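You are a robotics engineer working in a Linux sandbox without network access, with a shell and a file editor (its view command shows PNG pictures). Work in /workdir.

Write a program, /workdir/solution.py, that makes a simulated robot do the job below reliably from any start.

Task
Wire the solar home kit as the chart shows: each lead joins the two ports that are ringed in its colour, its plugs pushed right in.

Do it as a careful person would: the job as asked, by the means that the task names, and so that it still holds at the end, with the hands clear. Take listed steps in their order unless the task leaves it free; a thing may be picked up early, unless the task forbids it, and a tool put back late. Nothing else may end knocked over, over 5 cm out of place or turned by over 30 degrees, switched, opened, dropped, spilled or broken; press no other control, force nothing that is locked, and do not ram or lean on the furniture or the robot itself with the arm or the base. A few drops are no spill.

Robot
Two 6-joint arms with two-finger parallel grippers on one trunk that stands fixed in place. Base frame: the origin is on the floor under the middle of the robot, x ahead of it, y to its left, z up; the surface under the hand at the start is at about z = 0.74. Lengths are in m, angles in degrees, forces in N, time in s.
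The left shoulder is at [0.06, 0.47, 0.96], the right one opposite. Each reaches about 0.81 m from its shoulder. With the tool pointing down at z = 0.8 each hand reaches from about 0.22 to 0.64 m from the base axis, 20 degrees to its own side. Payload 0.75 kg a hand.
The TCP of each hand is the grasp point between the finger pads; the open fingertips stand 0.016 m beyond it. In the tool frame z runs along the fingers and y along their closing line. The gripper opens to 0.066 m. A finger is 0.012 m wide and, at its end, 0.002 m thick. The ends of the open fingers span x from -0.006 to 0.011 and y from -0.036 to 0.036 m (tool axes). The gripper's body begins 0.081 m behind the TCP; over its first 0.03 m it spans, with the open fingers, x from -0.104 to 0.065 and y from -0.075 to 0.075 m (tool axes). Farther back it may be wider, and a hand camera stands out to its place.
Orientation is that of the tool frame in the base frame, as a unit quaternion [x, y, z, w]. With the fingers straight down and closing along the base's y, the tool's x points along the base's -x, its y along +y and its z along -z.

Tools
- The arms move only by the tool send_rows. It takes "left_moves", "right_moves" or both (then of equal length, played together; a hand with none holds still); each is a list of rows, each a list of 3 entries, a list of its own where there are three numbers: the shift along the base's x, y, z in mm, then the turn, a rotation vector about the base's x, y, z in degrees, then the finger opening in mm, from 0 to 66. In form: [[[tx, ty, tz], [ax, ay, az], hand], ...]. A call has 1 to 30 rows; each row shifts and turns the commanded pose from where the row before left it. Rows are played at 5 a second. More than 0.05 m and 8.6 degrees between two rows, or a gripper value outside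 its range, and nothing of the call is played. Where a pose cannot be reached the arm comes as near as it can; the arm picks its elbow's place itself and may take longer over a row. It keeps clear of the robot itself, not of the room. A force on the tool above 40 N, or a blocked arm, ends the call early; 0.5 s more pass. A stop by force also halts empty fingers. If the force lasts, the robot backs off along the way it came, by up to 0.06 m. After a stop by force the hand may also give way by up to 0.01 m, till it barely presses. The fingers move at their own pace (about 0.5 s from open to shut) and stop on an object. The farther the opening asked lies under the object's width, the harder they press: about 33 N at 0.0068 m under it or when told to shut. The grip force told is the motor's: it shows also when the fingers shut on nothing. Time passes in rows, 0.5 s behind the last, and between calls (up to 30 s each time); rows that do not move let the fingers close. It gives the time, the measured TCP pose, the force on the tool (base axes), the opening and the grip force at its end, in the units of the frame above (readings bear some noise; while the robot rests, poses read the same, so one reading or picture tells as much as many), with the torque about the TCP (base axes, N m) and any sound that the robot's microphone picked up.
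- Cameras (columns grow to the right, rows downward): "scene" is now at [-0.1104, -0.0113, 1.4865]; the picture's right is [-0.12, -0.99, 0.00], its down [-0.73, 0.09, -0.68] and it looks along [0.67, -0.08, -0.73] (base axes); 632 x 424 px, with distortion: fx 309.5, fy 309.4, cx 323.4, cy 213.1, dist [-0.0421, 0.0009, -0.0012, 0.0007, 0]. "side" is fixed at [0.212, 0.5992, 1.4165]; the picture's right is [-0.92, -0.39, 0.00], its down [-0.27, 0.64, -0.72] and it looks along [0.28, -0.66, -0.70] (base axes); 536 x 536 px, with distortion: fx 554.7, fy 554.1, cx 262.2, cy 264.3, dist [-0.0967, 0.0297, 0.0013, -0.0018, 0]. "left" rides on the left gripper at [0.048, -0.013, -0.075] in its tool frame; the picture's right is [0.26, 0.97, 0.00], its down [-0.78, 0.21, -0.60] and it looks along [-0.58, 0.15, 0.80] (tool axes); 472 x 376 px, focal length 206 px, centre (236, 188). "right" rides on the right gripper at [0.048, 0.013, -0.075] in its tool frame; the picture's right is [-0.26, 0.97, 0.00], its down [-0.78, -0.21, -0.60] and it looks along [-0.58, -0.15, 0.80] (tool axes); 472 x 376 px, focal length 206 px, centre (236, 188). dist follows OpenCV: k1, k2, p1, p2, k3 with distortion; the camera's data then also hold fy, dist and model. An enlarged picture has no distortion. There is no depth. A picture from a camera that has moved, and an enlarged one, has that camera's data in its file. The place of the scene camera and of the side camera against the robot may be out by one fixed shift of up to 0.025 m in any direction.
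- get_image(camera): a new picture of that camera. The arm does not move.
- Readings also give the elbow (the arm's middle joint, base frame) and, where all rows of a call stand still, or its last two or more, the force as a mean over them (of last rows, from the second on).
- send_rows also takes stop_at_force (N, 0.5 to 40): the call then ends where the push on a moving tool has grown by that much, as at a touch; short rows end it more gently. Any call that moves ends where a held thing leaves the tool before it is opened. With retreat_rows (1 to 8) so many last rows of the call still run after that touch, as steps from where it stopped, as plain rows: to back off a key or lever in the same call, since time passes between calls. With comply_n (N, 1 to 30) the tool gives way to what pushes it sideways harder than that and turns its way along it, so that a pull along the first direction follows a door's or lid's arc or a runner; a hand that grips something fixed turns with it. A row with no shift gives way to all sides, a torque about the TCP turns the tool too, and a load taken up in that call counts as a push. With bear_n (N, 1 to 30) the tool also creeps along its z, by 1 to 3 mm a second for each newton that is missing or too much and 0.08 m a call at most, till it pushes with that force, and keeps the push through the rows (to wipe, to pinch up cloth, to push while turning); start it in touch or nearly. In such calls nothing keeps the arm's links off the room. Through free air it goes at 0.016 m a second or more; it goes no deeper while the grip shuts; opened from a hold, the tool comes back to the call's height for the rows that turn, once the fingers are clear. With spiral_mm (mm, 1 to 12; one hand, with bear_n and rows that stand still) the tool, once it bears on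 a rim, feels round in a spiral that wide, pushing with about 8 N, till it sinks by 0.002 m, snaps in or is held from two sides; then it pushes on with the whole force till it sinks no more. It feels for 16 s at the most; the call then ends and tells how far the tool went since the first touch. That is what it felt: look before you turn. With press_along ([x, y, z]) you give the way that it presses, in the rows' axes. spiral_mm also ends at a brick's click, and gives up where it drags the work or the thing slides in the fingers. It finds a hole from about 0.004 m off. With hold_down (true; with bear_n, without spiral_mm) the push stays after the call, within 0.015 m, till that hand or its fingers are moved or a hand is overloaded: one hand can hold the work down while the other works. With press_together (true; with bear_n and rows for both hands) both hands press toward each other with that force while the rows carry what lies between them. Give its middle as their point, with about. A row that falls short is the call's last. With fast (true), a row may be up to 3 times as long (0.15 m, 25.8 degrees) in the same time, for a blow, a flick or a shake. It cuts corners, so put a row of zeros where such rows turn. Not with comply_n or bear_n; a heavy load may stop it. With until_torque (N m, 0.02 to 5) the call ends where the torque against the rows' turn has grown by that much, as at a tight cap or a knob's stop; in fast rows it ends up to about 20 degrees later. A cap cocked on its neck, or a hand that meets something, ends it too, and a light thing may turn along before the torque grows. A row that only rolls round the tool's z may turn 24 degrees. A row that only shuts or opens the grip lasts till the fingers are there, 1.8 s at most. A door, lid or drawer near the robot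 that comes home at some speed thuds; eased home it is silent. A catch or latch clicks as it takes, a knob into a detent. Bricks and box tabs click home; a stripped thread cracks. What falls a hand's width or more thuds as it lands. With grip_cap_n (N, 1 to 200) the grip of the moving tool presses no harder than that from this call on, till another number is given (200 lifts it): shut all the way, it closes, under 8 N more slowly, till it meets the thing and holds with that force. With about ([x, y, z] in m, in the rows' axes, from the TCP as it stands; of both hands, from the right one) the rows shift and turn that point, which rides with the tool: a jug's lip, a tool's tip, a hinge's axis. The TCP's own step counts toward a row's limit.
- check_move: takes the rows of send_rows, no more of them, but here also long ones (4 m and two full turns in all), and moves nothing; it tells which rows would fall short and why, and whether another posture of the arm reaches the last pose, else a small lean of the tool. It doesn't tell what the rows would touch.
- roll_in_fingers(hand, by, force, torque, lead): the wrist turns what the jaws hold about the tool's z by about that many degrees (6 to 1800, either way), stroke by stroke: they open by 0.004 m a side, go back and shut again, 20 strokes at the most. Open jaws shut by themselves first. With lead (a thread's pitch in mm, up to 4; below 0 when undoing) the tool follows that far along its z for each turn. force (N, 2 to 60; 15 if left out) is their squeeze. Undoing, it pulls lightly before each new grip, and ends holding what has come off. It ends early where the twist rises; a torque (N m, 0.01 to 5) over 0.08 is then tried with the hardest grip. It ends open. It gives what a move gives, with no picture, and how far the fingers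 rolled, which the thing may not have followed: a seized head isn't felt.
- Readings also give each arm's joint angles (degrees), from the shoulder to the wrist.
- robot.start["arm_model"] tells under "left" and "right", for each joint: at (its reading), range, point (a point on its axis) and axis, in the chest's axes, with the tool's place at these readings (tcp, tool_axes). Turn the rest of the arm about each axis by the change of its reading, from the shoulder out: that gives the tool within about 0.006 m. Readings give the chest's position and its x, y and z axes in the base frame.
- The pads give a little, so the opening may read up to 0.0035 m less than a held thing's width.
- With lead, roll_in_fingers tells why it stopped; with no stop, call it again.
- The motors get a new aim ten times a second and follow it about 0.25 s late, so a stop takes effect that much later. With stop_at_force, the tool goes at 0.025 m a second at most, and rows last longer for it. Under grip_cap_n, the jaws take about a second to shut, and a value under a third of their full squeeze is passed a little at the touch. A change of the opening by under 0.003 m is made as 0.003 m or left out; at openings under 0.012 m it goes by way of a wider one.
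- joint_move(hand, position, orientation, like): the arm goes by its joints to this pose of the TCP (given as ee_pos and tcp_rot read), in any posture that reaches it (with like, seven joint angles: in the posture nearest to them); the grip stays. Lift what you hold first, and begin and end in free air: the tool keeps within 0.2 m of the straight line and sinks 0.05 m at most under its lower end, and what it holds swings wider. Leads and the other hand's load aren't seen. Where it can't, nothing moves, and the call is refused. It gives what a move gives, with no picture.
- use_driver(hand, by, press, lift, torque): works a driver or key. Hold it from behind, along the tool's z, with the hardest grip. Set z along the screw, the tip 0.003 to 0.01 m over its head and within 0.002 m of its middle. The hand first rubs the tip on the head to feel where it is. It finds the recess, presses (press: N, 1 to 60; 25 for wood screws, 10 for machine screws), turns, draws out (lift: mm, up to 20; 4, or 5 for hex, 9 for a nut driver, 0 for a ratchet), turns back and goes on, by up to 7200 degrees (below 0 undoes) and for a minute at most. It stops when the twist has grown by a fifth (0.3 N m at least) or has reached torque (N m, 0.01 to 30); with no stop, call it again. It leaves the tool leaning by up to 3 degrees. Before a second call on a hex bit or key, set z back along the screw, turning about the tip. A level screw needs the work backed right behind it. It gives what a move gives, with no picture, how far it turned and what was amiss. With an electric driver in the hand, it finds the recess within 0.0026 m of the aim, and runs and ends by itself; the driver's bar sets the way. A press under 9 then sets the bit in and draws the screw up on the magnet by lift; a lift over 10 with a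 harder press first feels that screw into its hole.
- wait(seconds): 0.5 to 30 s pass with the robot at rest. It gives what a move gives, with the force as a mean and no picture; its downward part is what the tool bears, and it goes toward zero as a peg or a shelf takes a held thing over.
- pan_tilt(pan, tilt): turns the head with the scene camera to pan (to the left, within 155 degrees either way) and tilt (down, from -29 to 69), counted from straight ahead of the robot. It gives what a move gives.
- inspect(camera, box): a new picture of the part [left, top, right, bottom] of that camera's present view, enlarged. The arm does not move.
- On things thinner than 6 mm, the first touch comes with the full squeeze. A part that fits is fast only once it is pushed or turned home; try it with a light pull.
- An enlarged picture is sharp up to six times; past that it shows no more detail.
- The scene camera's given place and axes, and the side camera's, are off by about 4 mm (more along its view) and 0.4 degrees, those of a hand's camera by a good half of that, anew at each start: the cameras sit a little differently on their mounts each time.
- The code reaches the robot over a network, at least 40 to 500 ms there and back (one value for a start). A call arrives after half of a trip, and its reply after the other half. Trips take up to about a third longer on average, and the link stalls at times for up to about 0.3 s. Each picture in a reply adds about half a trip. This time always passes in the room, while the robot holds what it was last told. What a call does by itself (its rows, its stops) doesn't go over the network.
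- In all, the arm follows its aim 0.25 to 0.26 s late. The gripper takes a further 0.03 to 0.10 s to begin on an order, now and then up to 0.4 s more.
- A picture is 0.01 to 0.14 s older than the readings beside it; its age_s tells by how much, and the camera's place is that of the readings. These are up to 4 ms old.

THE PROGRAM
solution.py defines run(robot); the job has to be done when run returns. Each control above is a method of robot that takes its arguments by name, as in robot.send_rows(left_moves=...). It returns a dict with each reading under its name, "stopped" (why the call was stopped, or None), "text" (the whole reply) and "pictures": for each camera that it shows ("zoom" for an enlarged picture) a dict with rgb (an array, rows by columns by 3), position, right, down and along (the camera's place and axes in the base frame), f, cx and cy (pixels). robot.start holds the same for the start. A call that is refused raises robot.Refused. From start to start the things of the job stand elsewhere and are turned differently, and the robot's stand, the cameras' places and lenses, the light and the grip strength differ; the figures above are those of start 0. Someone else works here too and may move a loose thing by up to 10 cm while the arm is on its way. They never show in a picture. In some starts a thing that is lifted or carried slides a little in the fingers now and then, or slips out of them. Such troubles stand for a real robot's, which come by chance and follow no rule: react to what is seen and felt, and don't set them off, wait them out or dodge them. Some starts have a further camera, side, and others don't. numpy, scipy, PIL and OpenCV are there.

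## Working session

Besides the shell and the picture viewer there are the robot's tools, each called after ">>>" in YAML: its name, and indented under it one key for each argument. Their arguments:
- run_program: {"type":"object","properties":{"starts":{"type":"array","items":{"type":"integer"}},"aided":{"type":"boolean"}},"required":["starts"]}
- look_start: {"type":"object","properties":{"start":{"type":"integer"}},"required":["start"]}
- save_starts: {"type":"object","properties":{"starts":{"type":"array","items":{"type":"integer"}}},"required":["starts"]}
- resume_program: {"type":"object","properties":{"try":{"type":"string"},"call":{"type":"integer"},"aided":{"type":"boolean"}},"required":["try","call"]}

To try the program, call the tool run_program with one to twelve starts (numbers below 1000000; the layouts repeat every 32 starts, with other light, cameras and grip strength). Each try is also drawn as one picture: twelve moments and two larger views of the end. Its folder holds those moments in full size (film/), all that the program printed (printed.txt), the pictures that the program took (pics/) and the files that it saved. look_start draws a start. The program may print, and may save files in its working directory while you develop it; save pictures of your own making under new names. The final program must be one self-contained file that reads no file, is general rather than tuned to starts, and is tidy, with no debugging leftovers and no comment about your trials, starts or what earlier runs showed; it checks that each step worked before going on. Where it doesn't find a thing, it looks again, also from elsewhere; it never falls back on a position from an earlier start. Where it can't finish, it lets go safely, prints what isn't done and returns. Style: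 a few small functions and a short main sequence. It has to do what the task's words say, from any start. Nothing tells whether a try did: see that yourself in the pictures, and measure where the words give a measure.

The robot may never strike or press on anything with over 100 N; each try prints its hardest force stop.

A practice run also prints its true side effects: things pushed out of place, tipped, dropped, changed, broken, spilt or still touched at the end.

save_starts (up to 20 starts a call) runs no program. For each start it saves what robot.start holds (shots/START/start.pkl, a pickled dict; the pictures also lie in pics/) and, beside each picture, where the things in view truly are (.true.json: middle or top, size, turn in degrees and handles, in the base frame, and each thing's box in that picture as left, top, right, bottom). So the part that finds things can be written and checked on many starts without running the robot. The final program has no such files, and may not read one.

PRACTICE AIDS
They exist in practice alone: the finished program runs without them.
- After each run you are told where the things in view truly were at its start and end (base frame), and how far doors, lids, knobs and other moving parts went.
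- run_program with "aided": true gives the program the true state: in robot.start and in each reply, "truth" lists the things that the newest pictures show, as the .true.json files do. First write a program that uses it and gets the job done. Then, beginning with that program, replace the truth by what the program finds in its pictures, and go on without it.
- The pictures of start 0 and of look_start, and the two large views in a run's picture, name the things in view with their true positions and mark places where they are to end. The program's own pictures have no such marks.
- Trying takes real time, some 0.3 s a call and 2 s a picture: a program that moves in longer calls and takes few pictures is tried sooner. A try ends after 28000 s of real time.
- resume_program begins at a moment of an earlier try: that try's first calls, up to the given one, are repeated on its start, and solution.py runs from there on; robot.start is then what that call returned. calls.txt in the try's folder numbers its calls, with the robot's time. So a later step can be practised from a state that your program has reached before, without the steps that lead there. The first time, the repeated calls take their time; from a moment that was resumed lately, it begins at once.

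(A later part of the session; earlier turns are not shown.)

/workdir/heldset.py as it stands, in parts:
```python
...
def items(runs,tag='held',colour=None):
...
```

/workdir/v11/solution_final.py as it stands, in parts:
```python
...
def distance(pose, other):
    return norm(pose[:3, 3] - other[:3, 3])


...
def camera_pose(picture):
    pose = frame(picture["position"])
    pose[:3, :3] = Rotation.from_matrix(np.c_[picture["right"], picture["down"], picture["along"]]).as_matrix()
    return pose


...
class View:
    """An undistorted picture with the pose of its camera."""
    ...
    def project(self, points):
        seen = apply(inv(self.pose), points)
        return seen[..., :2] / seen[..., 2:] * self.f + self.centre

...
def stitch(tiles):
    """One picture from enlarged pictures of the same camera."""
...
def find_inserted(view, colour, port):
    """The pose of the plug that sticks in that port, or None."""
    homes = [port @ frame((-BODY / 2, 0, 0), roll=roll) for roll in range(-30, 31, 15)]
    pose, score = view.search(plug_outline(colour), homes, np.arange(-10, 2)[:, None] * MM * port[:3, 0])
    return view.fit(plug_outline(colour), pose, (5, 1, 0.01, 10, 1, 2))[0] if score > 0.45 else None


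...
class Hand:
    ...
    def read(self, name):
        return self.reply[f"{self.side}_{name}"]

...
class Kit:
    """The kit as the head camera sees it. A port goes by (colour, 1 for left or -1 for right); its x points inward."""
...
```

>>> run_program:
  starts: [789,790,791,792,793,794,795,796,797,798,799,800]

```text
start 789: the program ran to its end; ended at 825 s after 683 calls; force stops 0; side effects: none; picture: runs/054_start789/film.png
truly, at the start (base frame, m): yellow test lead middle [0.429, -0.054, 0.743]; yellow plug middle [0.429, 0.117, 0.746], turned 0.0 degrees; yellow plug middle [0.428, -0.225, 0.746], turned 180.0 degrees; red test lead middle [0.376, -0.111, 0.743]; red plug middle [0.373, 0.06, 0.746], turned 1.0 degrees; red plug middle [0.377, -0.282, 0.746], turned -179.0 degrees; blue test lead middle [0.477, -0.128, 0.743]; blue plug middle [0.469, 0.043, 0.746], turned 2.0 degrees; blue plug middle [0.484, -0.299, 0.746], turned -178.0 degrees; green test lead middle [0.406, -0.149, 0.743]; green plug middle [0.405, 0.021, 0.746], turned 0.0 degrees; green plug middle [0.406, -0.32, 0.746], turned -180.0 degrees; white test lead middle [0.49, -0.038, 0.743]; white plug middle [0.479, 0.132, 0.746], turned 3.0 degrees; white plug middle [0.5, -0.208, 0.746], turned -177.0 degrees; wiring chart middle [0.739, -0.099, 0.904], turned -89.0 degrees
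truly, at the end (base frame, m): yellow test lead middle [0.433, 0.065, 0.756]; yellow plug middle [0.48, 0.185, 0.772], turned -57.0 degrees; yellow plug middle [0.538, -0.017, 0.772], turned -90.0 degrees; red test lead middle [0.445, 0.005, 0.757]; red plug middle [0.531, 0.071, 0.772], turned -82.0 degrees; red plug middle [0.538, -0.05, 0.772], turned -90.0 degrees; blue test lead middle [0.447, -0.14, 0.758]; blue plug middle [0.538, -0.083, 0.772], turned -90.0 degrees; blue plug middle [0.532, -0.216, 0.773], turned -96.0 degrees; green test lead middle [0.444, -0.19, 0.759]; green plug middle [0.538, -0.116, 0.772], turned 16.0 degrees; green plug middle [0.515, -0.291, 0.772], turned -90.0 degrees; white test lead middle [0.434, -0.228, 0.756]; white plug middle [0.537, -0.149, 0.772], turned -90.0 degrees; white plug middle [0.475, -0.357, 0.772], turned -128.0 degrees; lantern cell middle [0.351, -0.681, 0.756], turned -90.0 degrees
truly, parts that move: white flat box right front ear turns from 90 (shut) to 0 (open) degrees: -0 at the start, -0 to -0 on the way, -0 at the end

start 790: the program ran to its end; ended at 856 s after 729 calls; force stops 0; side effects: none; picture: runs/054_start790/film.png
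truly, at the start (base frame, m): yellow test lead middle [0.378, 0.109, 0.743]; yellow plug middle [0.376, 0.279, 0.746], turned 1.0 degrees; yellow plug middle [0.379, -0.062, 0.746], turned -179.0 degrees; red test lead middle [0.317, 0.074, 0.743]; red plug middle [0.325, 0.245, 0.746], turned -3.0 degrees; red plug middle [0.308, -0.096, 0.746], turned 177.0 degrees; blue test lead middle [0.418, 0.038, 0.743]; blue plug middle [0.417, 0.208, 0.746], turned 0.0 degrees; blue plug middle [0.417, -0.133, 0.746], turned -180.0 degrees; green test lead middle [0.362, 0.028, 0.743]; green plug middle [0.368, 0.198, 0.746], turned -2.0 degrees; green plug middle [0.355, -0.143, 0.746], turned 178.0 degrees; white test lead middle [0.448, 0.083, 0.743]; white plug middle [0.447, 0.253, 0.746], turned 0.0 degrees; white plug middle [0.447, -0.088, 0.746], turned -180.0 degrees; wiring chart middle [0.682, 0.099, 0.904], turned -85.0 degrees
truly, at the end (base frame, m): yellow test lead middle [0.384, 0.211, 0.757]; yellow plug middle [0.43, 0.334, 0.772], turned -55.0 degrees; yellow plug middle [0.488, 0.134, 0.772], turned -90.0 degrees; red test lead middle [0.395, 0.155, 0.756]; red plug middle [0.481, 0.221, 0.772], turned -82.0 degrees; red plug middle [0.488, 0.1, 0.772], turned -90.0 degrees; blue test lead middle [0.399, 0.014, 0.755]; blue plug middle [0.488, 0.068, 0.772], turned -90.0 degrees; blue plug middle [0.483, -0.066, 0.772], turned -96.0 degrees; green test lead middle [0.393, -0.04, 0.759]; green plug middle [0.488, 0.035, 0.772], turned -90.0 degrees; green plug middle [0.466, -0.141, 0.772], turned -110.0 degrees; white test lead middle [0.385, -0.077, 0.756]; white plug middle [0.487, 0.001, 0.772], turned -90.0 degrees; white plug middle [0.425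, -0.207, 0.772], turned -129.0 degrees; lantern cell middle [0.301, -0.531, 0.756], turned -90.0 degrees
something keeps the fingers off the plug

start 791: the program ran to its end; ended at 729 s after 625 calls; force stops 0; side effects: none; picture: runs/054_start791/film.png
truly, at the start (base frame, m): yellow test lead middle [0.324, -0.013, 0.743]; yellow plug middle [0.324, 0.158, 0.746], turned 0.0 degrees; yellow plug middle [0.323, -0.184, 0.746], turned 180.0 degrees; red test lead middle [0.255, -0.05, 0.743]; red plug middle [0.237, 0.12, 0.746], turned 6.0 degrees; red plug middle [0.272, -0.22, 0.746], turned -174.0 degrees; blue test lead middle [0.366, -0.128, 0.743]; blue plug middle [0.369, 0.042, 0.746], turned -1.0 degrees; blue plug middle [0.362, -0.299, 0.746], turned 179.0 degrees; green test lead middle [0.295, -0.179, 0.743]; green plug middle [0.291, -0.009, 0.746], turned 1.0 degrees; green plug middle [0.297, -0.35, 0.746], turned -179.0 degrees; white test lead middle [0.404, -0.075, 0.743]; white plug middle [0.403, 0.096, 0.746], turned 0.0 degrees; white plug middle [0.403, -0.245, 0.746], turned 180.0 degrees; wiring chart middle [0.645, -0.09, 0.904], turned -91.0 degrees
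truly, at the end (base frame, m): yellow test lead middle [0.334, 0.061, 0.756]; yellow plug middle [0.38, 0.184, 0.771], turned -55.0 degrees; yellow plug middle [0.438, -0.017, 0.772], turned -90.0 degrees; red test lead middle [0.345, 0.005, 0.757]; red plug middle [0.431, 0.071, 0.772], turned -82.0 degrees; red plug middle [0.438, -0.05, 0.772], turned -89.0 degrees; blue test lead middle [0.347, -0.139, 0.757]; blue plug middle [0.438, -0.083, 0.772], turned -90.0 degrees; blue plug middle [0.433, -0.216, 0.772], turned -96.0 degrees; green test lead middle [0.343, -0.19, 0.759]; green plug middle [0.438, -0.116, 0.772], turned -90.0 degrees; green plug middle [0.416, -0.291, 0.772], turned -110.0 degrees; white test lead middle [0.334, -0.228, 0.756]; white plug middle [0.438, -0.149, 0.772], turned -90.0 degrees; white plug middle [0.375, -0.357, 0.772], turned -128.0 degrees; lantern cell middle [0.251, -0.681, 0.756], turned -90.0 degrees
truly, parts that move: white flat box right front ear turns from 90 (shut) to 0 (open) degrees: -0 at the start, -0 to -0 on the way, -0 at the end

start 792: the program ran to its end; ended at 1345 s after 995 calls; force stops 1, the hardest at 40 N; side effects: none; picture: runs/054_start792/film.png
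truly, at the start (base frame, m): yellow test lead middle [0.334, -0.041, 0.743]; yellow plug middle [0.315, 0.129, 0.746], turned 3.0 degrees; yellow plug middle [0.369, -0.208, 0.746], turned -165.0 degrees; red test lead middle [0.41, 0.025, 0.744]; red plug middle [0.353, 0.183, 0.746], turned 12.0 degrees; red plug middle [0.423, -0.134, 0.746], turned 157.0 degrees; blue test lead middle [0.379, -0.139, 0.743]; blue plug middle [0.365, 0.031, 0.746], turned 6.0 degrees; blue plug middle [0.385, -0.309, 0.746], turned -179.0 degrees; green test lead middle [0.323, -0.122, 0.743]; green plug middle [0.301, 0.047, 0.746], turned 7.0 degrees; green plug middle [0.344, -0.291, 0.746], turned -175.0 degrees; white test lead middle [0.402, -0.044, 0.743]; white plug middle [0.406, 0.121, 0.746], turned 10.0 degrees; white plug middle [0.401, -0.211, 0.746], turned -166.0 degrees; wiring chart middle [0.633, -0.047, 0.904], turned -90.0 degrees
truly, at the end (base frame, m): yellow test lead middle [0.333, 0.06, 0.759]; yellow plug middle [0.38, 0.184, 0.771], turned -55.0 degrees; yellow plug middle [0.438, -0.016, 0.772], turned -90.0 degrees; red test lead middle [0.361, 0.011, 0.764]; red plug middle [0.431, 0.07, 0.772], turned 100.0 degrees; red plug middle [0.438, -0.05, 0.772], turned 90.0 degrees; blue test lead middle [0.346, -0.148, 0.76]; blue plug middle [0.438, -0.083, 0.772], turned -89.0 degrees; blue plug middle [0.433, -0.216, 0.772], turned -96.0 degrees; green test lead middle [0.344, -0.186, 0.76]; green plug middle [0.438, -0.115, 0.772], turned -90.0 degrees; green plug middle [0.415, -0.291, 0.772], turned -109.0 degrees; white test lead middle [0.34, -0.22, 0.755]; white plug middle [0.437, -0.148, 0.772], turned -92.0 degrees; white plug middle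 [0.375, -0.356, 0.771], turned -129.0 degrees; lantern cell middle [0.251, -0.681, 0.756], turned -90.0 degrees
truly, parts that move: white flat box right front ear turns from 90 (shut) to 0 (open) degrees: -0 at the start, -0 to -0 on the way, -0 at the end
something keeps the fingers off the plug
something keeps the fingers off the plug
stopped in row 3 (right hand): the held thing left the tool; the commanded pose is now the measured one
the green plug is not seen in the fingers
something holds the left hand back
stopped in row 4 (left hand): the force on the tool passed its limit at 40 N (the readings are from after the stop); the commanded pose is now the measured one

start 793: the program ran to its end; ended at 1024 s after 658 calls; force stops 0; side effects: none; picture: runs/054_start793/film.png
truly, at the start (base frame, m): yellow test lead middle [0.379, 0.013, 0.743]; yellow plug middle [0.377, 0.183, 0.746], turned 1.0 degrees; yellow plug middle [0.381, -0.158, 0.746], turned -179.0 degrees; red test lead middle [0.445, 0.112, 0.743]; red plug middle [0.404, 0.276, 0.746], turned 10.0 degrees; red plug middle [0.471, -0.05, 0.746], turned 169.0 degrees; blue test lead middle [0.414, -0.091, 0.743]; blue plug middle [0.423, 0.079, 0.746], turned -3.0 degrees; blue plug middle [0.403, -0.262, 0.746], turned 177.0 degrees; green test lead middle [0.326, -0.069, 0.743]; green plug middle [0.346, 0.1, 0.746], turned -7.0 degrees; green plug middle [0.305, -0.239, 0.746], turned 173.0 degrees; white test lead middle [0.468, -0.017, 0.744]; white plug middle [0.457, 0.148, 0.746], turned 21.0 degrees; white plug middle [0.455, -0.187, 0.746], turned -179.0 degrees; wiring chart middle [0.678, -0.022, 0.904], turned -87.0 degrees
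truly, at the end (base frame, m): yellow test lead middle [0.383, 0.111, 0.758]; yellow plug middle [0.43, 0.234, 0.772], turned -55.0 degrees; yellow plug middle [0.488, 0.034, 0.772], turned -90.0 degrees; red test lead middle [0.395, 0.05, 0.759]; red plug middle [0.481, 0.121, 0.771], turned -158.0 degrees; red plug middle [0.488, 0.0, 0.772], turned -83.0 degrees; blue test lead middle [0.397, -0.092, 0.757]; blue plug middle [0.488, -0.033, 0.772], turned -90.0 degrees; blue plug middle [0.483, -0.166, 0.772], turned -96.0 degrees; green test lead middle [0.393, -0.14, 0.759]; green plug middle [0.488, -0.066, 0.773], turned -90.0 degrees; green plug middle [0.466, -0.241, 0.772], turned -110.0 degrees; white test lead middle [0.392, -0.171, 0.758]; white plug middle [0.487, -0.099, 0.772], turned -90.0 degrees; white plug middle [0.425, -0.307, 0.772], turned -128.0 degrees; lantern cell middle [0.301, -0.631, 0.756], turned -90.0 degrees
truly, parts that move: white flat box right front ear turns from 90 (shut) to 0 (open) degrees: -0 at the start, -0 to -0 on the way, -0 at the end

start 794: the program ran to its end; ended at 978 s after 837 calls; force stops 1, the hardest at 40 N; side effects: none; picture: runs/054_start794/film.png
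truly, at the start (base frame, m): yellow test lead middle [0.398, 0.061, 0.743]; yellow plug middle [0.399, 0.231, 0.746], turned 0.0 degrees; yellow plug middle [0.398, -0.11, 0.746], turned 179.0 degrees; red test lead middle [0.324, 0.084, 0.743]; red plug middle [0.289, 0.251, 0.746], turned 8.0 degrees; red plug middle [0.383, -0.075, 0.749], turned -151.0 degrees; blue test lead middle [0.462, -0.034, 0.743]; blue plug middle [0.471, 0.135, 0.746], turned 1.0 degrees; blue plug middle [0.445, -0.203, 0.746], turned 172.0 degrees; green test lead middle [0.337, -0.087, 0.743]; green plug middle [0.3, 0.08, 0.746], turned 12.0 degrees; green plug middle [0.373, -0.254, 0.746], turned -168.0 degrees; white test lead middle [0.452, 0.033, 0.744]; white plug middle [0.447, 0.203, 0.746], turned 1.0 degrees; white plug middle [0.446, -0.137, 0.748], turned 175.0 degrees; wiring chart middle [0.672, 0.026, 0.904], turned -84.0 degrees
truly, at the end (base frame, m): yellow test lead middle [0.383, 0.164, 0.755]; yellow plug middle [0.43, 0.284, 0.771], turned -55.0 degrees; yellow plug middle [0.488, 0.084, 0.772], turned -90.0 degrees; red test lead middle [0.395, 0.107, 0.756]; red plug middle [0.481, 0.171, 0.772], turned -82.0 degrees; red plug middle [0.488, 0.05, 0.772], turned -90.0 degrees; blue test lead middle [0.45, -0.013, 0.757]; blue plug middle [0.488, 0.017, 0.772], turned -90.0 degrees; blue plug middle [0.483, -0.115, 0.772], turned -99.0 degrees; green test lead middle [0.394, -0.09, 0.758]; green plug middle [0.488, -0.016, 0.772], turned -90.0 degrees; green plug middle [0.465, -0.191, 0.772], turned -110.0 degrees; white test lead middle [0.384, -0.129, 0.756]; white plug middle [0.487, -0.049, 0.772], turned -90.0 degrees; white plug middle [0.425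, -0.257, 0.772], turned -128.0 degrees; lantern cell middle [0.301, -0.581, 0.756], turned -90.0 degrees
the blue plug is not seen in the fingers
stopped in row 5 (left hand): the force on the tool passed its limit at 40 N (the readings are from after the stop); the commanded pose is now the measured one
stopped in row 7 (left hand): the held thing left the tool; the commanded pose is now the measured one

start 795: the program ran to its end; ended at 773 s after 652 calls; force stops 0; side effects: none; picture: runs/054_start795/film.png
truly, at the start (base frame, m): yellow test lead middle [0.445, -0.041, 0.743]; yellow plug middle [0.462, 0.129, 0.746], turned -6.0 degrees; yellow plug middle [0.427, -0.211, 0.746], turned 174.0 degrees; red test lead middle [0.37, 0.022, 0.743]; red plug middle [0.389, 0.192, 0.746], turned -6.0 degrees; red plug middle [0.351, -0.148, 0.746], turned 174.0 degrees; blue test lead middle [0.469, -0.108, 0.743]; blue plug middle [0.469, 0.063, 0.746], turned -1.0 degrees; blue plug middle [0.466, -0.278, 0.746], turned 179.0 degrees; green test lead middle [0.377, -0.161, 0.743]; green plug middle [0.405, 0.007, 0.746], turned -10.0 degrees; green plug middle [0.348, -0.329, 0.746], turned 170.0 degrees; white test lead middle [0.512, -0.047, 0.743]; white plug middle [0.519, 0.123, 0.746], turned -3.0 degrees; white plug middle [0.504, -0.218, 0.746], turned 177.0 degrees
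truly, at the end (base frame, m): yellow test lead middle [0.433, 0.062, 0.757]; yellow plug middle [0.48, 0.184, 0.772], turned -56.0 degrees; yellow plug middle [0.536, -0.016, 0.771], turned -90.0 degrees; red test lead middle [0.444, 0.005, 0.757]; red plug middle [0.531, 0.071, 0.772], turned -82.0 degrees; red plug middle [0.537, -0.05, 0.772], turned -89.0 degrees; blue test lead middle [0.447, -0.143, 0.757]; blue plug middle [0.538, -0.083, 0.772], turned -89.0 degrees; blue plug middle [0.533, -0.216, 0.772], turned -96.0 degrees; green test lead middle [0.443, -0.19, 0.759]; green plug middle [0.538, -0.116, 0.772], turned -90.0 degrees; green plug middle [0.515, -0.291, 0.772], turned -110.0 degrees; white test lead middle [0.446, -0.218, 0.758]; white plug middle [0.537, -0.149, 0.772], turned -91.0 degrees; white plug middle [0.476, -0.356, 0.772], turned -129.0 degrees; lantern cell middle [0.351, -0.681, 0.756], turned -90.0 degrees
truly, parts that move: white flat box right front ear turns from 90 (shut) to 0 (open) degrees: -0 at the start, -0 to -0 on the way, -0 at the end

start 796: the program ran to its end; ended at 1211 s after 930 calls; force stops 0; side effects: none; picture: runs/054_start796/film.png
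truly, at the start (base frame, m): yellow test lead middle [0.39, 0.128, 0.743]; yellow plug middle [0.395, 0.299, 0.746], turned -2.0 degrees; yellow plug middle [0.383, -0.043, 0.746], turned 178.0 degrees; red test lead middle [0.315, 0.071, 0.743]; red plug middle [0.3, 0.241, 0.746], turned 5.0 degrees; red plug middle [0.328, -0.1, 0.746], turned -175.0 degrees; blue test lead middle [0.411, -0.028, 0.743]; blue plug middle [0.414, 0.143, 0.746], turned -1.0 degrees; blue plug middle [0.393, -0.197, 0.746], turned 168.0 degrees; green test lead middle [0.433, -0.124, 0.744]; green plug middle [0.468, 0.043, 0.746], turned -10.0 degrees; green plug middle [0.393, -0.29, 0.746], turned 166.0 degrees; white test lead middle [0.455, 0.028, 0.743]; white plug middle [0.452, 0.198, 0.746], turned 1.0 degrees; white plug middle [0.457, -0.143, 0.746], turned 179.0 degrees; wiring chart middle [0.667, -0.025, 0.904], turned -95.0 degrees
truly, at the end (base frame, m): yellow test lead middle [0.384, 0.162, 0.756]; yellow plug middle [0.43, 0.284, 0.772], turned -55.0 degrees; yellow plug middle [0.488, 0.083, 0.772], turned -90.0 degrees; red test lead middle [0.395, 0.106, 0.757]; red plug middle [0.481, 0.171, 0.772], turned -83.0 degrees; red plug middle [0.488, 0.051, 0.772], turned -90.0 degrees; blue test lead middle [0.4, -0.045, 0.755]; blue plug middle [0.488, 0.017, 0.772], turned -90.0 degrees; blue plug middle [0.483, -0.116, 0.772], turned -96.0 degrees; green test lead middle [0.408, -0.074, 0.76]; green plug middle [0.488, -0.015, 0.772], turned -91.0 degrees; green plug middle [0.465, -0.191, 0.773], turned -110.0 degrees; white test lead middle [0.389, -0.123, 0.758]; white plug middle [0.487, -0.049, 0.772], turned -90.0 degrees; white plug middle [0.425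, -0.257, 0.772], turned -128.0 degrees; lantern cell middle [0.301, -0.581, 0.756], turned -90.0 degrees
something keeps the fingers off the plug
the green cord does not lie as it seemed to
the green cord does not lie as it seemed to
another lead lies on the green plug
the green plug does not lie as it seemed to
the fingers have not closed on the green plug alone
the fingers have not closed on the green plug alone
the green plug does not lie as it seemed to

start 797: the program ran to its end; ended at 996 s after 726 calls; force stops 0; side effects: none; picture: runs/054_start797/film.png
truly, at the start (base frame, m): yellow test lead middle [0.386, 0.062, 0.743]; yellow plug middle [0.387, 0.233, 0.746], turned 0.0 degrees; yellow plug middle [0.384, -0.108, 0.746], turned 180.0 degrees; red test lead middle [0.326, 0.115, 0.743]; red plug middle [0.321, 0.286, 0.746], turned 0.0 degrees; red plug middle [0.335, -0.055, 0.746], turned -176.0 degrees; blue test lead middle [0.417, 0.003, 0.743]; blue plug middle [0.416, 0.174, 0.746], turned 0.0 degrees; blue plug middle [0.417, -0.167, 0.746], turned -180.0 degrees; green test lead middle [0.323, -0.065, 0.743]; green plug middle [0.355, 0.103, 0.746], turned -11.0 degrees; green plug middle [0.289, -0.232, 0.746], turned 169.0 degrees; white test lead middle [0.459, 0.008, 0.743]; white plug middle [0.463, 0.178, 0.746], turned -2.0 degrees; white plug middle [0.453, -0.163, 0.746], turned 178.0 degrees; wiring chart middle [0.684, 0.047, 0.904], turned -90.0 degrees
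truly, at the end (base frame, m): yellow test lead middle [0.383, 0.164, 0.757]; yellow plug middle [0.43, 0.284, 0.773], turned -55.0 degrees; yellow plug middle [0.488, 0.084, 0.772], turned -90.0 degrees; red test lead middle [0.395, 0.107, 0.757]; red plug middle [0.481, 0.171, 0.772], turned -83.0 degrees; red plug middle [0.488, 0.05, 0.772], turned -90.0 degrees; blue test lead middle [0.397, -0.042, 0.757]; blue plug middle [0.488, 0.018, 0.772], turned -91.0 degrees; blue plug middle [0.483, -0.116, 0.772], turned -95.0 degrees; green test lead middle [0.396, -0.082, 0.759]; green plug middle [0.488, -0.015, 0.772], turned -91.0 degrees; green plug middle [0.466, -0.191, 0.772], turned -110.0 degrees; white test lead middle [0.384, -0.129, 0.756]; white plug middle [0.487, -0.049, 0.772], turned -90.0 degrees; white plug middle [0.425, -0.257, 0.772], turned -128.0 degrees; lantern cell middle [0.301, -0.581, 0.756], turned -90.0 degrees
truly, parts that move: white flat box right front ear turns from 90 (shut) to 0 (open) degrees: -0 at the start, -0 to -0 on the way, -0 at the end
the white plug does not line up with its port

start 798: the program ran to its end; ended at 1041 s after 736 calls; force stops 0; side effects: none; picture: runs/054_start798/film.png
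truly, at the start (base frame, m): yellow test lead middle [0.385, 0.157, 0.743]; yellow plug middle [0.388, 0.328, 0.746], turned -1.0 degrees; yellow plug middle [0.381, -0.013, 0.746], turned 179.0 degrees; red test lead middle [0.293, 0.158, 0.743]; red plug middle [0.293, 0.329, 0.746], turned 0.0 degrees; red plug middle [0.292, -0.013, 0.746], turned 180.0 degrees; blue test lead middle [0.405, 0.028, 0.743]; blue plug middle [0.416, 0.198, 0.746], turned -4.0 degrees; blue plug middle [0.392, -0.143, 0.746], turned 176.0 degrees; green test lead middle [0.348, -0.027, 0.743]; green plug middle [0.355, 0.144, 0.746], turned -3.0 degrees; green plug middle [0.339, -0.197, 0.746], turned 177.0 degrees; white test lead middle [0.466, 0.099, 0.743]; white plug middle [0.465, 0.269, 0.746], turned 0.0 degrees; white plug middle [0.467, -0.072, 0.746], turned -180.0 degrees; wiring chart middle [0.686, 0.109, 0.904], turned -88.0 degrees
truly, at the end (base frame, m): yellow test lead middle [0.384, 0.211, 0.756]; yellow plug middle [0.43, 0.334, 0.772], turned -55.0 degrees; yellow plug middle [0.488, 0.134, 0.772], turned -90.0 degrees; red test lead middle [0.395, 0.156, 0.757]; red plug middle [0.481, 0.221, 0.772], turned -82.0 degrees; red plug middle [0.488, 0.101, 0.772], turned -90.0 degrees; blue test lead middle [0.398, 0.012, 0.756]; blue plug middle [0.488, 0.068, 0.772], turned -90.0 degrees; blue plug middle [0.483, -0.066, 0.772], turned -96.0 degrees; green test lead middle [0.393, -0.04, 0.759]; green plug middle [0.488, 0.035, 0.772], turned -90.0 degrees; green plug middle [0.466, -0.141, 0.772], turned -110.0 degrees; white test lead middle [0.384, -0.079, 0.756]; white plug middle [0.487, 0.002, 0.772], turned -90.0 degrees; white plug middle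 [0.425, -0.207, 0.772], turned -128.0 degrees; lantern cell middle [0.301, -0.531, 0.756], turned -90.0 degrees

start 799: the program ran to its end; ended at 991 s after 724 calls; force stops 0; side effects: none; picture: runs/054_start799/film.png
truly, at the start (base frame, m): yellow test lead middle [0.401, 0.07, 0.743]; yellow plug middle [0.422, 0.239, 0.746], turned -7.0 degrees; yellow plug middle [0.379, -0.099, 0.746], turned 173.0 degrees; red test lead middle [0.321, 0.129, 0.743]; red plug middle [0.31, 0.299, 0.746], turned 3.0 degrees; red plug middle [0.33, -0.041, 0.746], turned -177.0 degrees; blue test lead middle [0.412, -0.052, 0.743]; blue plug middle [0.425, 0.119, 0.746], turned -5.0 degrees; blue plug middle [0.398, -0.222, 0.746], turned 176.0 degrees; green test lead middle [0.357, -0.014, 0.743]; green plug middle [0.353, 0.156, 0.746], turned 1.0 degrees; green plug middle [0.36, -0.185, 0.746], turned -179.0 degrees; white test lead middle [0.46, 0.029, 0.743]; white plug middle [0.468, 0.199, 0.746], turned -3.0 degrees; white plug middle [0.451, -0.142, 0.746], turned 177.0 degrees
truly, at the end (base frame, m): yellow test lead middle [0.384, 0.161, 0.756]; yellow plug middle [0.43, 0.284, 0.772], turned -55.0 degrees; yellow plug middle [0.488, 0.084, 0.772], turned -90.0 degrees; red test lead middle [0.395, 0.106, 0.757]; red plug middle [0.481, 0.171, 0.772], turned -82.0 degrees; red plug middle [0.488, 0.05, 0.772], turned -90.0 degrees; blue test lead middle [0.397, -0.046, 0.757]; blue plug middle [0.488, 0.018, 0.772], turned -90.0 degrees; blue plug middle [0.483, -0.116, 0.772], turned -96.0 degrees; green test lead middle [0.393, -0.09, 0.759]; green plug middle [0.488, -0.016, 0.772], turned -90.0 degrees; green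 plug middle [0.465, -0.191, 0.772], turned -110.0 degrees; white test lead middle [0.398, -0.121, 0.757]; white plug middle [0.487, -0.049, 0.772], turned -90.0 degrees; white plug middle [0.425, -0.257, 0.771], turned -128.0 degrees; lantern cell middle [0.301, -0.581, 0.756], turned -90.0 degrees
truly, parts that move: white flat box right front ear turns from 90 (shut) to 0 (open) degrees: -0 at the start, -0 to -0 on the way, -0 at the end

start 800: the program ran to its end; ended at 973 s after 793 calls; force stops 0; side effects: none; picture: runs/054_start800/film.png
truly, at the start (base frame, m): yellow test lead middle [0.37, 0.114, 0.743]; yellow plug middle [0.358, 0.284, 0.746], turned 4.0 degrees; yellow plug middle [0.382, -0.056, 0.746], turned -176.0 degrees; red test lead middle [0.289, 0.067, 0.743]; red plug middle [0.287, 0.237, 0.746], turned 0.0 degrees; red plug middle [0.289, -0.104, 0.746], turned -180.0 degrees; blue test lead middle [0.396, 0.022, 0.743]; blue plug middle [0.404, 0.193, 0.746], turned -3.0 degrees; blue plug middle [0.387, -0.148, 0.746], turned 177.0 degrees; green test lead middle [0.347, -0.092, 0.743]; green plug middle [0.346, 0.079, 0.746], turned 0.0 degrees; green plug middle [0.347, -0.263, 0.746], turned -180.0 degrees; white test lead middle [0.451, 0.032, 0.743]; white plug middle [0.45, 0.202, 0.746], turned 0.0 degrees; white plug middle [0.451, -0.139, 0.746], turned -180.0 degrees; wiring chart middle [0.667, -0.051, 0.904], turned -94.0 degrees
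truly, at the end (base frame, m): yellow test lead middle [0.384, 0.162, 0.757]; yellow plug middle [0.43, 0.285, 0.772], turned -56.0 degrees; yellow plug middle [0.488, 0.084, 0.772], turned -90.0 degrees; red test lead middle [0.395, 0.106, 0.757]; red plug middle [0.481, 0.171, 0.772], turned -82.0 degrees; red plug middle [0.488, 0.051, 0.772], turned -90.0 degrees; blue test lead middle [0.397, -0.039, 0.757]; blue plug middle [0.488, 0.018, 0.772], turned -91.0 degrees; blue plug middle [0.483, -0.116, 0.772], turned -95.0 degrees; green test lead middle [0.393, -0.09, 0.759]; green plug middle [0.488, -0.016, 0.772], turned -89.0 degrees; green plug middle [0.466, -0.19, 0.772], turned -110.0 degrees; white test lead middle [0.384, -0.129, 0.756]; white plug middle [0.487, -0.049, 0.772], turned -90.0 degrees; white plug middle [0.425, -0.257, 0.772], turned -128.0 degrees; lantern cell middle [0.302, -0.58, 0.756], turned -90.0 degrees
```

```bash
cd /workdir; ls runs/054_start795 runs/054_start795/film; ls runs/054_start795/pics | tail -20; tail -30 runs/054_start795/calls.txt | cut -c1-200; grep -n snap runs/054_start795/calls.txt | cut -c1-200
```

```text
runs/054_start795:
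calls.txt
film
film.png
pics
printed.txt
solution.py

runs/054_start795/film:
00_0s.png
01_34s.png
02_86s.png
03_124s.png
04_171s.png
05_232s.png
06_359s.png
07_462s.png
08_548s.png
09_611s.png
10_718s.png
11_773s.png
671_zoom.json
671_zoom.png
673_zoom.json
673_zoom.png
675_zoom.json
675_zoom.png
689_scene.json
689_scene.png
690_zoom.json
690_zoom.png
691_zoom.json
691_zoom.png
692_zoom.json
692_zoom.png
693_zoom.json
693_zoom.png
694_zoom.json
694_zoom.png
695_zoom.json
695_zoom.png
623 748.1 s inspect
624 749.5 s send_rows
625 749.6 s inspect
626 750.7 s send_rows
627 750.8 s inspect
628 752.0 s send_rows
629 752.1 s inspect
630 753.3 s send_rows
631 753.4 s inspect
632 754.5 s send_rows
633 754.6 s inspect
634 755.8 s send_rows
635 756.8 s send_rows
636 757.8 s send_rows
637 758.8 s send_rows
638 759.8 s send_rows
639 760.8 s send_rows
640 761.8 s joint_move
641 763.0 s send_rows
642 764.4 s send_rows
643 765.6 s send_rows
644 767.0 s send_rows
645 771.7 s send_rows
646 771.8 s get_image
647 772.0 s inspect
648 772.1 s inspect
649 772.3 s inspect
650 772.4 s inspect
651 772.6 s inspect
652 772.8 s inspect
```

View /workdir/runs/054_start795/film.png

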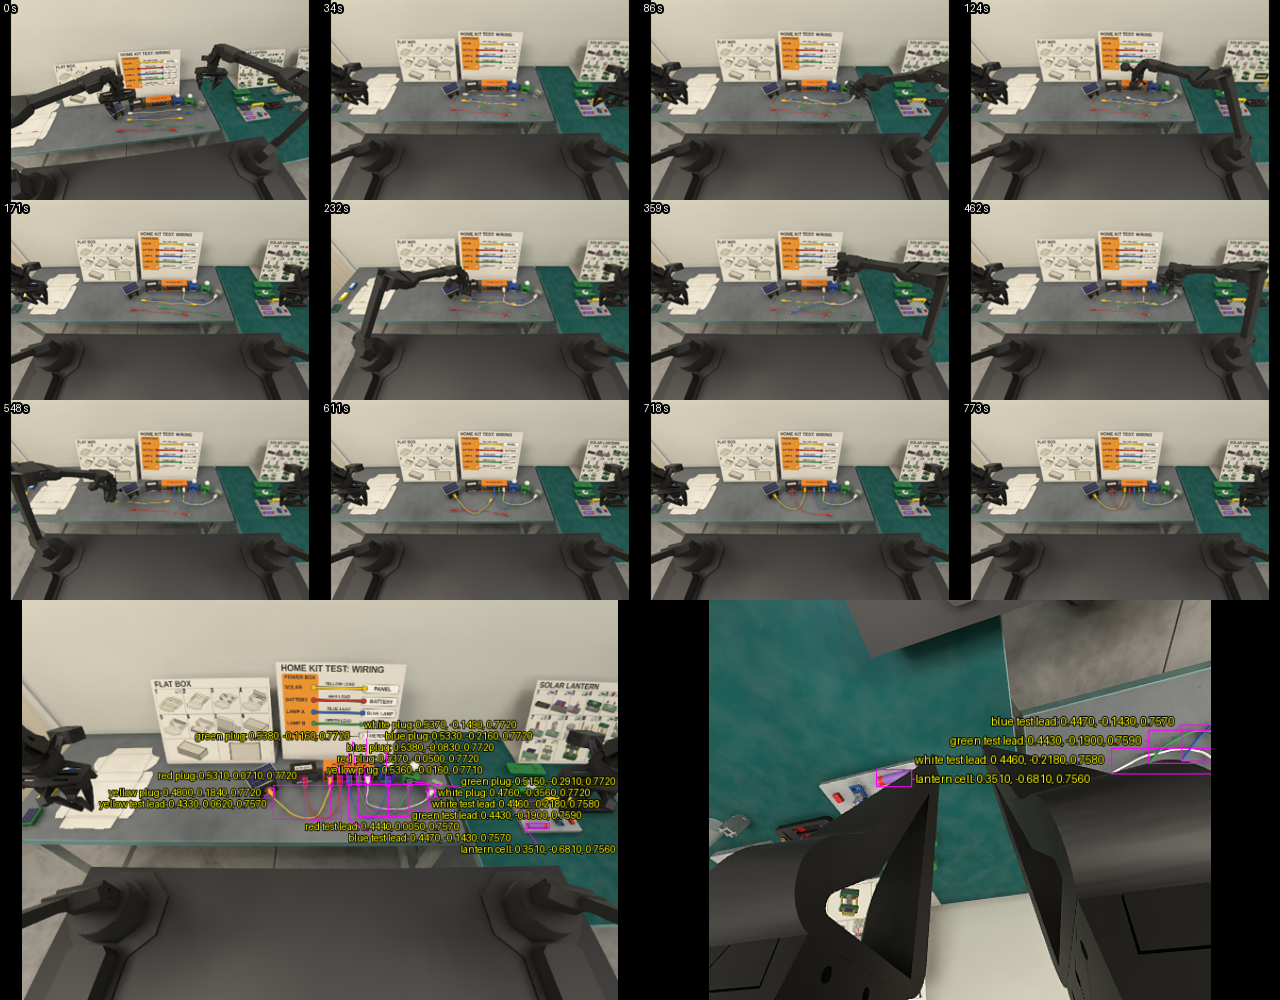

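```bash
cd /workdir && cat > t62.py <<'EOF'
import sys, json, glob, numpy as np, cv2
from PIL import Image
sys.path.insert(0,'/workdir')
import importlib.util
spec=importlib.util.spec_from_file_location('sol','/workdir/v11/solution_final.py'); S=importlib.util.module_from_spec(spec); spec.loader.exec_module(S)
def load(p):
    d=json.load(open(p.replace('.png','.json'))); d['rgb']=np.array(Image.open(p).convert('RGB')); return d
def surveys(run):
    out=[]
    for p in sorted(glob.glob(f'runs/{run}/pics/*_scene.png'), key=lambda p:int(p.split('/')[-1].split('_')[0])):
        n=int(p.split('/')[-1].split('_')[0])
        z=[f'runs/{run}/pics/{n+k:03d}_zoom.png' for k in range(1,7)]
        import os
        if all(os.path.exists(q) for q in z): out.append((n,z))
    return out
class R:
    def pan_tilt(self,**k): pass
for run in sys.argv[1:]:
    sv=surveys(run)
    def view(i):
        pic=S.stitch([load(q) for q in sv[i][1]]); return S.View(pic,S.camera_pose(pic))
    S.photograph=lambda r: view(0)
    kit=S.Kit(R(),0)
    print(run,len(sv))
    for i in range(1,len(sv)):
        v=view(i); v.pose=kit.camera
        row=[]
        for key,port in kit.ports.items():
            f=S.find_inserted(v,key[0],port)
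            row.append(f'{key[0][0]}{key[1]:+d}:'+('  -- ' if f is None else f'{(S.BODY/2-S.distance(f,port))*1000:5.1f}'))
        print(sv[i][0],' '.join(row))
    c=v.project(kit.box[:3,3]).astype(int)
    cv2.imwrite(f'v/box_{run}.png',cv2.resize(v.rgb[c[1]-60:c[1]+80,c[0]-160:c[0]+160,::-1],None,fx=4,fy=4,interpolation=cv2.INTER_CUBIC))
EOF
python3 t62.py 054_start795 054_start789 && python3 -c "
import cv2,numpy as np
cv2.imwrite('v/a.png',np.vstack([cv2.imread('v/box_054_start795.png'),cv2.imread('v/box_054_start789.png')]))"
```

```text
054_start795 16
49 y+1:  --  y-1:  --  r+1:  --  r-1:  --  b+1:  --  b-1:  --  g+1:  --  g-1:  --  w+1:  --  w-1:  -- 
107 y+1:  --  y-1:  --  r+1:  --  r-1:  --  b+1:  --  b-1:  --  g+1:  --  g-1:  --  w+1:  --  w-1:  0.5
164 y+1:  --  y-1:  --  r+1:  --  r-1:  --  b+1:  --  b-1:  --  g+1:  --  g-1:  --  w+1: -1.0 w-1:  0.4
213 y+1:  --  y-1:  --  r+1:  --  r-1:  --  b+1:  --  b-1:  --  g+1:  --  g-1:  --  w+1: -0.3 w-1:  0.2
244 y+1:  --  y-1:  --  r+1:  --  r-1:  --  b+1:  --  b-1:  --  g+1:  --  g-1:  --  w+1: -0.3 w-1:  0.2
277 y+1:  --  y-1:  --  r+1:  --  r-1:  --  b+1:  --  b-1:  --  g+1:  --  g-1:  --  w+1: -0.3 w-1:  0.2
328 y+1:  --  y-1:  --  r+1:  --  r-1:  --  b+1:  --  b-1:  0.6 g+1:  --  g-1:  --  w+1: -0.3 w-1:  0.2
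376 y+1:  --  y-1:  --  r+1:  --  r-1:  --  b+1:  0.6 b-1:  0.6 g+1:  --  g-1:  --  w+1: -0.3 w-1:  0.2
423 y+1:  --  y-1:  --  r+1:  --  r-1:  --  b+1:  0.6 b-1:  0.6 g+1:  --  g-1:  1.0 w+1: -0.3 w-1:  0.2
470 y+1:  --  y-1:  --  r+1:  --  r-1:  --  b+1:  0.6 b-1:  0.6 g+1:  0.3 g-1:  1.0 w+1: -0.3 w-1:  0.2
499 y+1:  --  y-1:  --  r+1:  --  r-1:  --  b+1:  0.6 b-1:  0.7 g+1:  0.4 g-1:  0.9 w+1: -0.3 w-1:  0.2
545 y+1:  0.8 y-1:  --  r+1:  --  r-1:  --  b+1:  0.6 b-1:  0.6 g+1:  0.5 g-1:  1.0 w+1: -0.3 w-1:  0.2
593 y+1:  0.8 y-1: -0.6 r+1:  --  r-1:  --  b+1:  0.6 b-1:  0.6 g+1:  0.4 g-1:  1.0 w+1: -0.3 w-1:  0.2
641 y+1:  0.7 y-1: -0.4 r+1:  0.4 r-1:  --  b+1:  0.5 b-1:  0.5 g+1:  0.3 g-1:  1.0 w+1: -0.3 w-1:  0.2
689 y+1:  0.8 y-1: -0.6 r+1:  0.5 r-1: -0.0 b+1:  0.5 b-1:  0.6 g+1:  0.4 g-1:  1.0 w+1: -0.3 w-1:  0.2
054_start789 16
49 y+1:  --  y-1:  --  r+1:  --  r-1:  --  b+1:  --  b-1:  --  g+1:  --  g-1:  --  w+1:  --  w-1:  -- 
105 y+1:  --  y-1:  --  r+1:  --  r-1:  --  b+1:  --  b-1:  --  g+1:  --  g-1:  --  w+1:  --  w-1:  0.5
162 y+1:  --  y-1:  --  r+1:  --  r-1:  --  b+1:  --  b-1:  --  g+1:  --  g-1:  --  w+1:  0.4 w-1:  0.4
193 y+1:  --  y-1:  --  r+1:  --  r-1:  --  b+1:  --  b-1:  --  g+1:  --  g-1:  --  w+1:  0.0 w-1:  0.4
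249 y+1:  --  y-1:  --  r+1:  --  r-1:  --  b+1:  --  b-1:  1.2 g+1:  --  g-1:  --  w+1:  0.3 w-1:  0.4
304 y+1:  --  y-1:  --  r+1:  --  r-1:  --  b+1:  1.0 b-1:  1.0 g+1:  --  g-1:  --  w+1:  0.3 w-1:  0.4
335 y+1:  --  y-1:  --  r+1:  --  r-1:  --  b+1:  1.0 b-1:  0.9 g+1:  --  g-1:  --  w+1:  0.1 w-1:  0.4
388 y+1:  --  y-1:  --  r+1:  --  r-1:  --  b+1:  1.0 b-1:  0.9 g+1:  --  g-1:  1.0 w+1:  0.1 w-1:  0.4
438 y+1:  --  y-1:  --  r+1:  --  r-1:  --  b+1:  0.9 b-1:  0.9 g+1:  1.1 g-1:  0.9 w+1:  0.4 w-1:  0.4
468 y+1:  --  y-1:  --  r+1:  --  r-1:  --  b+1:  0.9 b-1:  0.9 g+1:  1.1 g-1:  0.9 w+1:  0.5 w-1:  0.4
523 y+1:  0.8 y-1:  --  r+1:  --  r-1:  --  b+1:  0.9 b-1:  0.9 g+1:  1.1 g-1:  0.9 w+1:  0.4 w-1:  0.4
595 y+1:  0.6 y-1:  0.6 r+1:  --  r-1:  --  b+1:  0.9 b-1:  0.9 g+1:  1.1 g-1:  0.9 w+1:  0.3 w-1:  0.4
625 y+1:  0.6 y-1:  0.1 r+1:  --  r-1:  --  b+1:  0.9 b-1:  0.9 g+1:  1.1 g-1:  0.9 w+1:  0.4 w-1:  0.4
671 y+1:  0.6 y-1:  0.2 r+1:  0.8 r-1:  --  b+1:  0.9 b-1:  0.8 g+1:  1.1 g-1:  0.9 w+1:  0.4 w-1:  0.4
723 y+1:  0.6 y-1:  0.6 r+1:  0.7 r-1:  0.3 b+1:  0.8 b-1:  0.9 g+1:  1.1 g-1:  0.9 w+1:  0.4 w-1:  0.4
```

View /workdir/v/a.png

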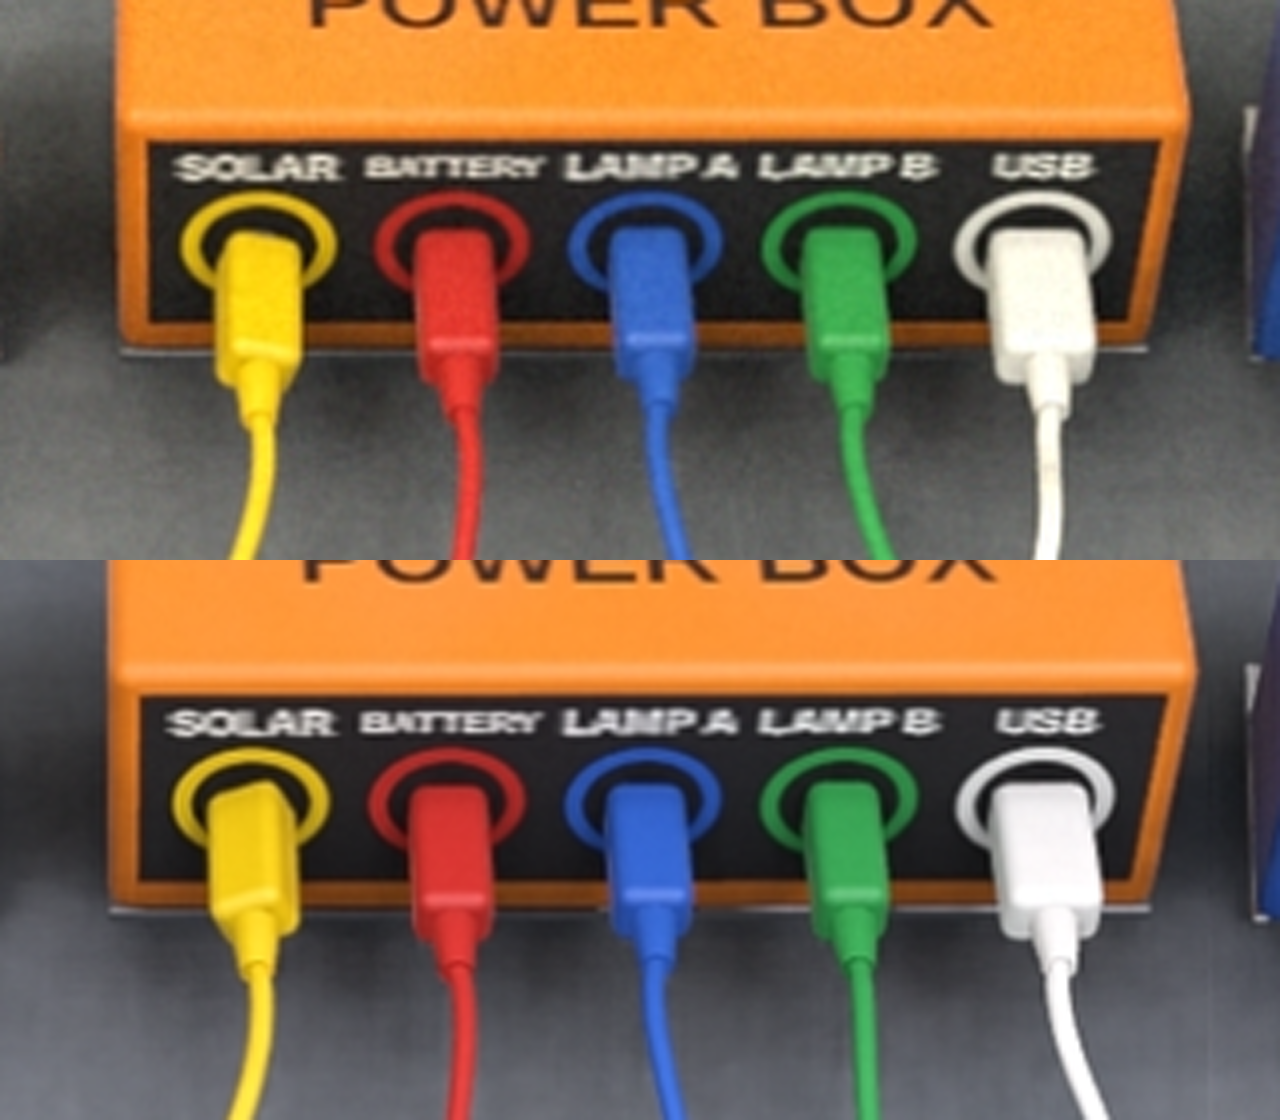

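```bash
cd /workdir && cat > t63.py <<'EOF'
import glob,re,sys,numpy as np,collections
rows=collections.defaultdict(list)
for d in sorted(glob.glob('runs/0[45]*_start*')):
    try: L=open(d+'/dev.txt').read().splitlines()
    except: continue
    ins=[l for l in L if l.startswith('in ')]
    if not ins: continue
    v=dict((k,float(x)) for k,x in re.findall(r'(\w-?1):(-?[\d.]+)',ins[-1]))
    if len(v)<10: continue
    med=np.median(list(v.values()))
    for k,x in v.items():
        rows[k].append((x-med,d))
for k,r in rows.items():
    a=np.array([x for x,_ in r]); m=np.median(a)
    print(k,len(a),'median %.2f sd %.2f'%(m,a.std()),[(round(x-m,1),d[5:]) for x,d in sorted(r) if x-m<-0.65])
EOF
python3 t63.py; sed -n 535,560p runs/054_start795/calls.txt; grep -n "def push" -A32 job.py
```

```text
y1 86 median -0.10 sd 0.29 [(np.float64(-1.0), '051_start665')]
y-1 86 median -0.05 sd 0.24 []
r1 86 median 0.00 sd 0.29 [(np.float64(-0.8), '045_start542'), (np.float64(-0.7), '044_start527')]
r-1 86 median -0.05 sd 0.24 []
b1 86 median 0.05 sd 0.25 [(np.float64(-0.9), '046_start563')]
b-1 86 median 0.15 sd 0.22 [(np.float64(-1.0), '050_start632'), (np.float64(-0.7), '044_start533')]
g1 86 median 0.08 sd 0.21 [(np.float64(-0.7), '041_start216')]
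g-1 86 median 0.38 sd 0.26 [(np.float64(-1.1), '053_start779'), (np.float64(-0.9), '040_start187')]
w1 86 median -0.15 sd 0.42 [(np.float64(-1.8), '044_start525'), (np.float64(-1.2), '052_start768'), (np.float64(-1.0), '050_start654'), (np.float64(-0.8), '044_start529'), (np.float64(-0.8), '040_start163'), (np.float64(-0.8), '040_start180'), (np.float64(-0.8), '053_start783'), (np.float64(-0.7), '053_start781'), (np.float64(-0.7), '044_start528'), (np.float64(-0.7), '050_start622'), (np.float64(-0.7), '050_start671')]
w-1 86 median -0.25 sd 0.48 [(np.float64(-2.2), '050_start622'), (np.float64(-1.8), '040_start163'), (np.float64(-1.6), '053_start786'), (np.float64(-1.2), '044_start530'), (np.float64(-0.8), '044_start528'), (np.float64(-0.8), '045_start539'), (np.float64(-0.8), '046_start595'), (np.float64(-0.8), '053_start787')]
535 642.8 s send_rows
536 642.9 s inspect
537 644.0 s send_rows
538 644.1 s inspect
539 645.3 s send_rows
540 646.3 s send_rows
541 647.3 s send_rows
542 648.4 s send_rows
543 649.4 s send_rows
544 650.4 s send_rows
545 651.4 s send_rows
546 652.3 s joint_move
547 653.7 s send_rows
548 654.9 s send_rows
549 656.2 s send_rows
550 657.6 s send_rows
551 662.2 s send_rows
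552 662.3 s get_image
553 662.5 s inspect
554 662.7 s inspect
555 662.8 s inspect
556 663.0 s inspect
557 663.1 s inspect
558 663.3 s inspect
559 672.8 s send_rows
560 674.0 s send_rows
535:def push(load, port):
536-    """Pushes along the port's axis, harder and harder, while the hand is kept on it. True when the plug snaps in."""
537-    hand, nose, lag = load.hand, load.held @ NOSE, load.hand.lag
538-    pin = (hand.pose @ nose)[:3, 3]
539-    hand.nudge(pin, apply(port, np.array([2.5 * MM, 0, 0])) - pin)
540-    log("  push", 0, fmt(unscrew(inv(port) @ hand.pose @ nose)), hand.read("contact_force"), False)
541-    lead, snapped = hand.aim - hand.joints, False
542-    for force in range(3, 33, 3):
543-        depth, *aside = (inv(port) @ hand.pose @ nose)[:3, 3]
544-        here, ahead = [hand.solve(port @ frame((depth + step, 0, 0)) @ inv(nose), hand.joints) for step in (0, MM / 2)]
545-        stuck, astray = force > 12 and depth < (force - 9) / 4 * MM, force > 3 and norm(aside) > 3 * MM
546-        if ahead is None or here is None or stuck or astray or depth > PIN + 4 * MM:
547-            break
548-        lead += 0.6 * (here - hand.joints)
549-        going = hand.press(ahead + lead, (hand.pose @ nose)[:3, 3], port[:3, 0] * force)
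550-        snapped = "snap" in hand.reply["text"]
551-        log("  push", force, fmt(unscrew(inv(port) @ hand.pose @ nose)), hand.read("contact_force"), snapped)
552-        if snapped or not going:
553-            break
554-    hand.relax(lag)
555-    return snapped or "snap" in hand.reply["text"]
556-
557-
558-def plug_in(load, port, lean):
559-    """True when the plug has snapped in. One that has jammed in the port is left there, to be taken afresh."""
560-    load.move(port @ frame((-0.064, 0, 0.03), roll=lean), 0.02)
561-    load.sight()
562-    for first in [(24, 14)] + 5 * [(13,)]:
563-        port = line_up(load, port, lean, first + (8, 4.5, 2.5, 2, 2, 2))
564-        if push(load, port @ frame(roll=lean)):
565-            return True
566-        load.sight()
567-        log("NB unsnapped", fmt(unscrew(inv(port) @ load.pose @ NOSE)))
```

```bash
cd /workdir && cp solution.py v11/solution_final.py && cat > solution.py <<'EOF'
import numpy as np
def show(tag, r):
    t = [(x.get("name"), x.get("middle")) for x in r.get("truth", []) if "yellow plug" in str(x.get("name"))]
    print(tag, t, r.get("left_ee_pos"), r.get("left_contact_force"), r.get("right_ee_pos"), r.get("right_contact_force"))
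def run(robot):
    print(robot.start["text"][-200:])
    show("start", robot.start)
    r = robot.get_image(camera="scene")
    print(str(r.get("truth"))[:400])
    show("scene", r)
    for c in ("left", "right"):
        show(c, robot.get_image(camera=c))
EOF
```

```text
(no output)
```

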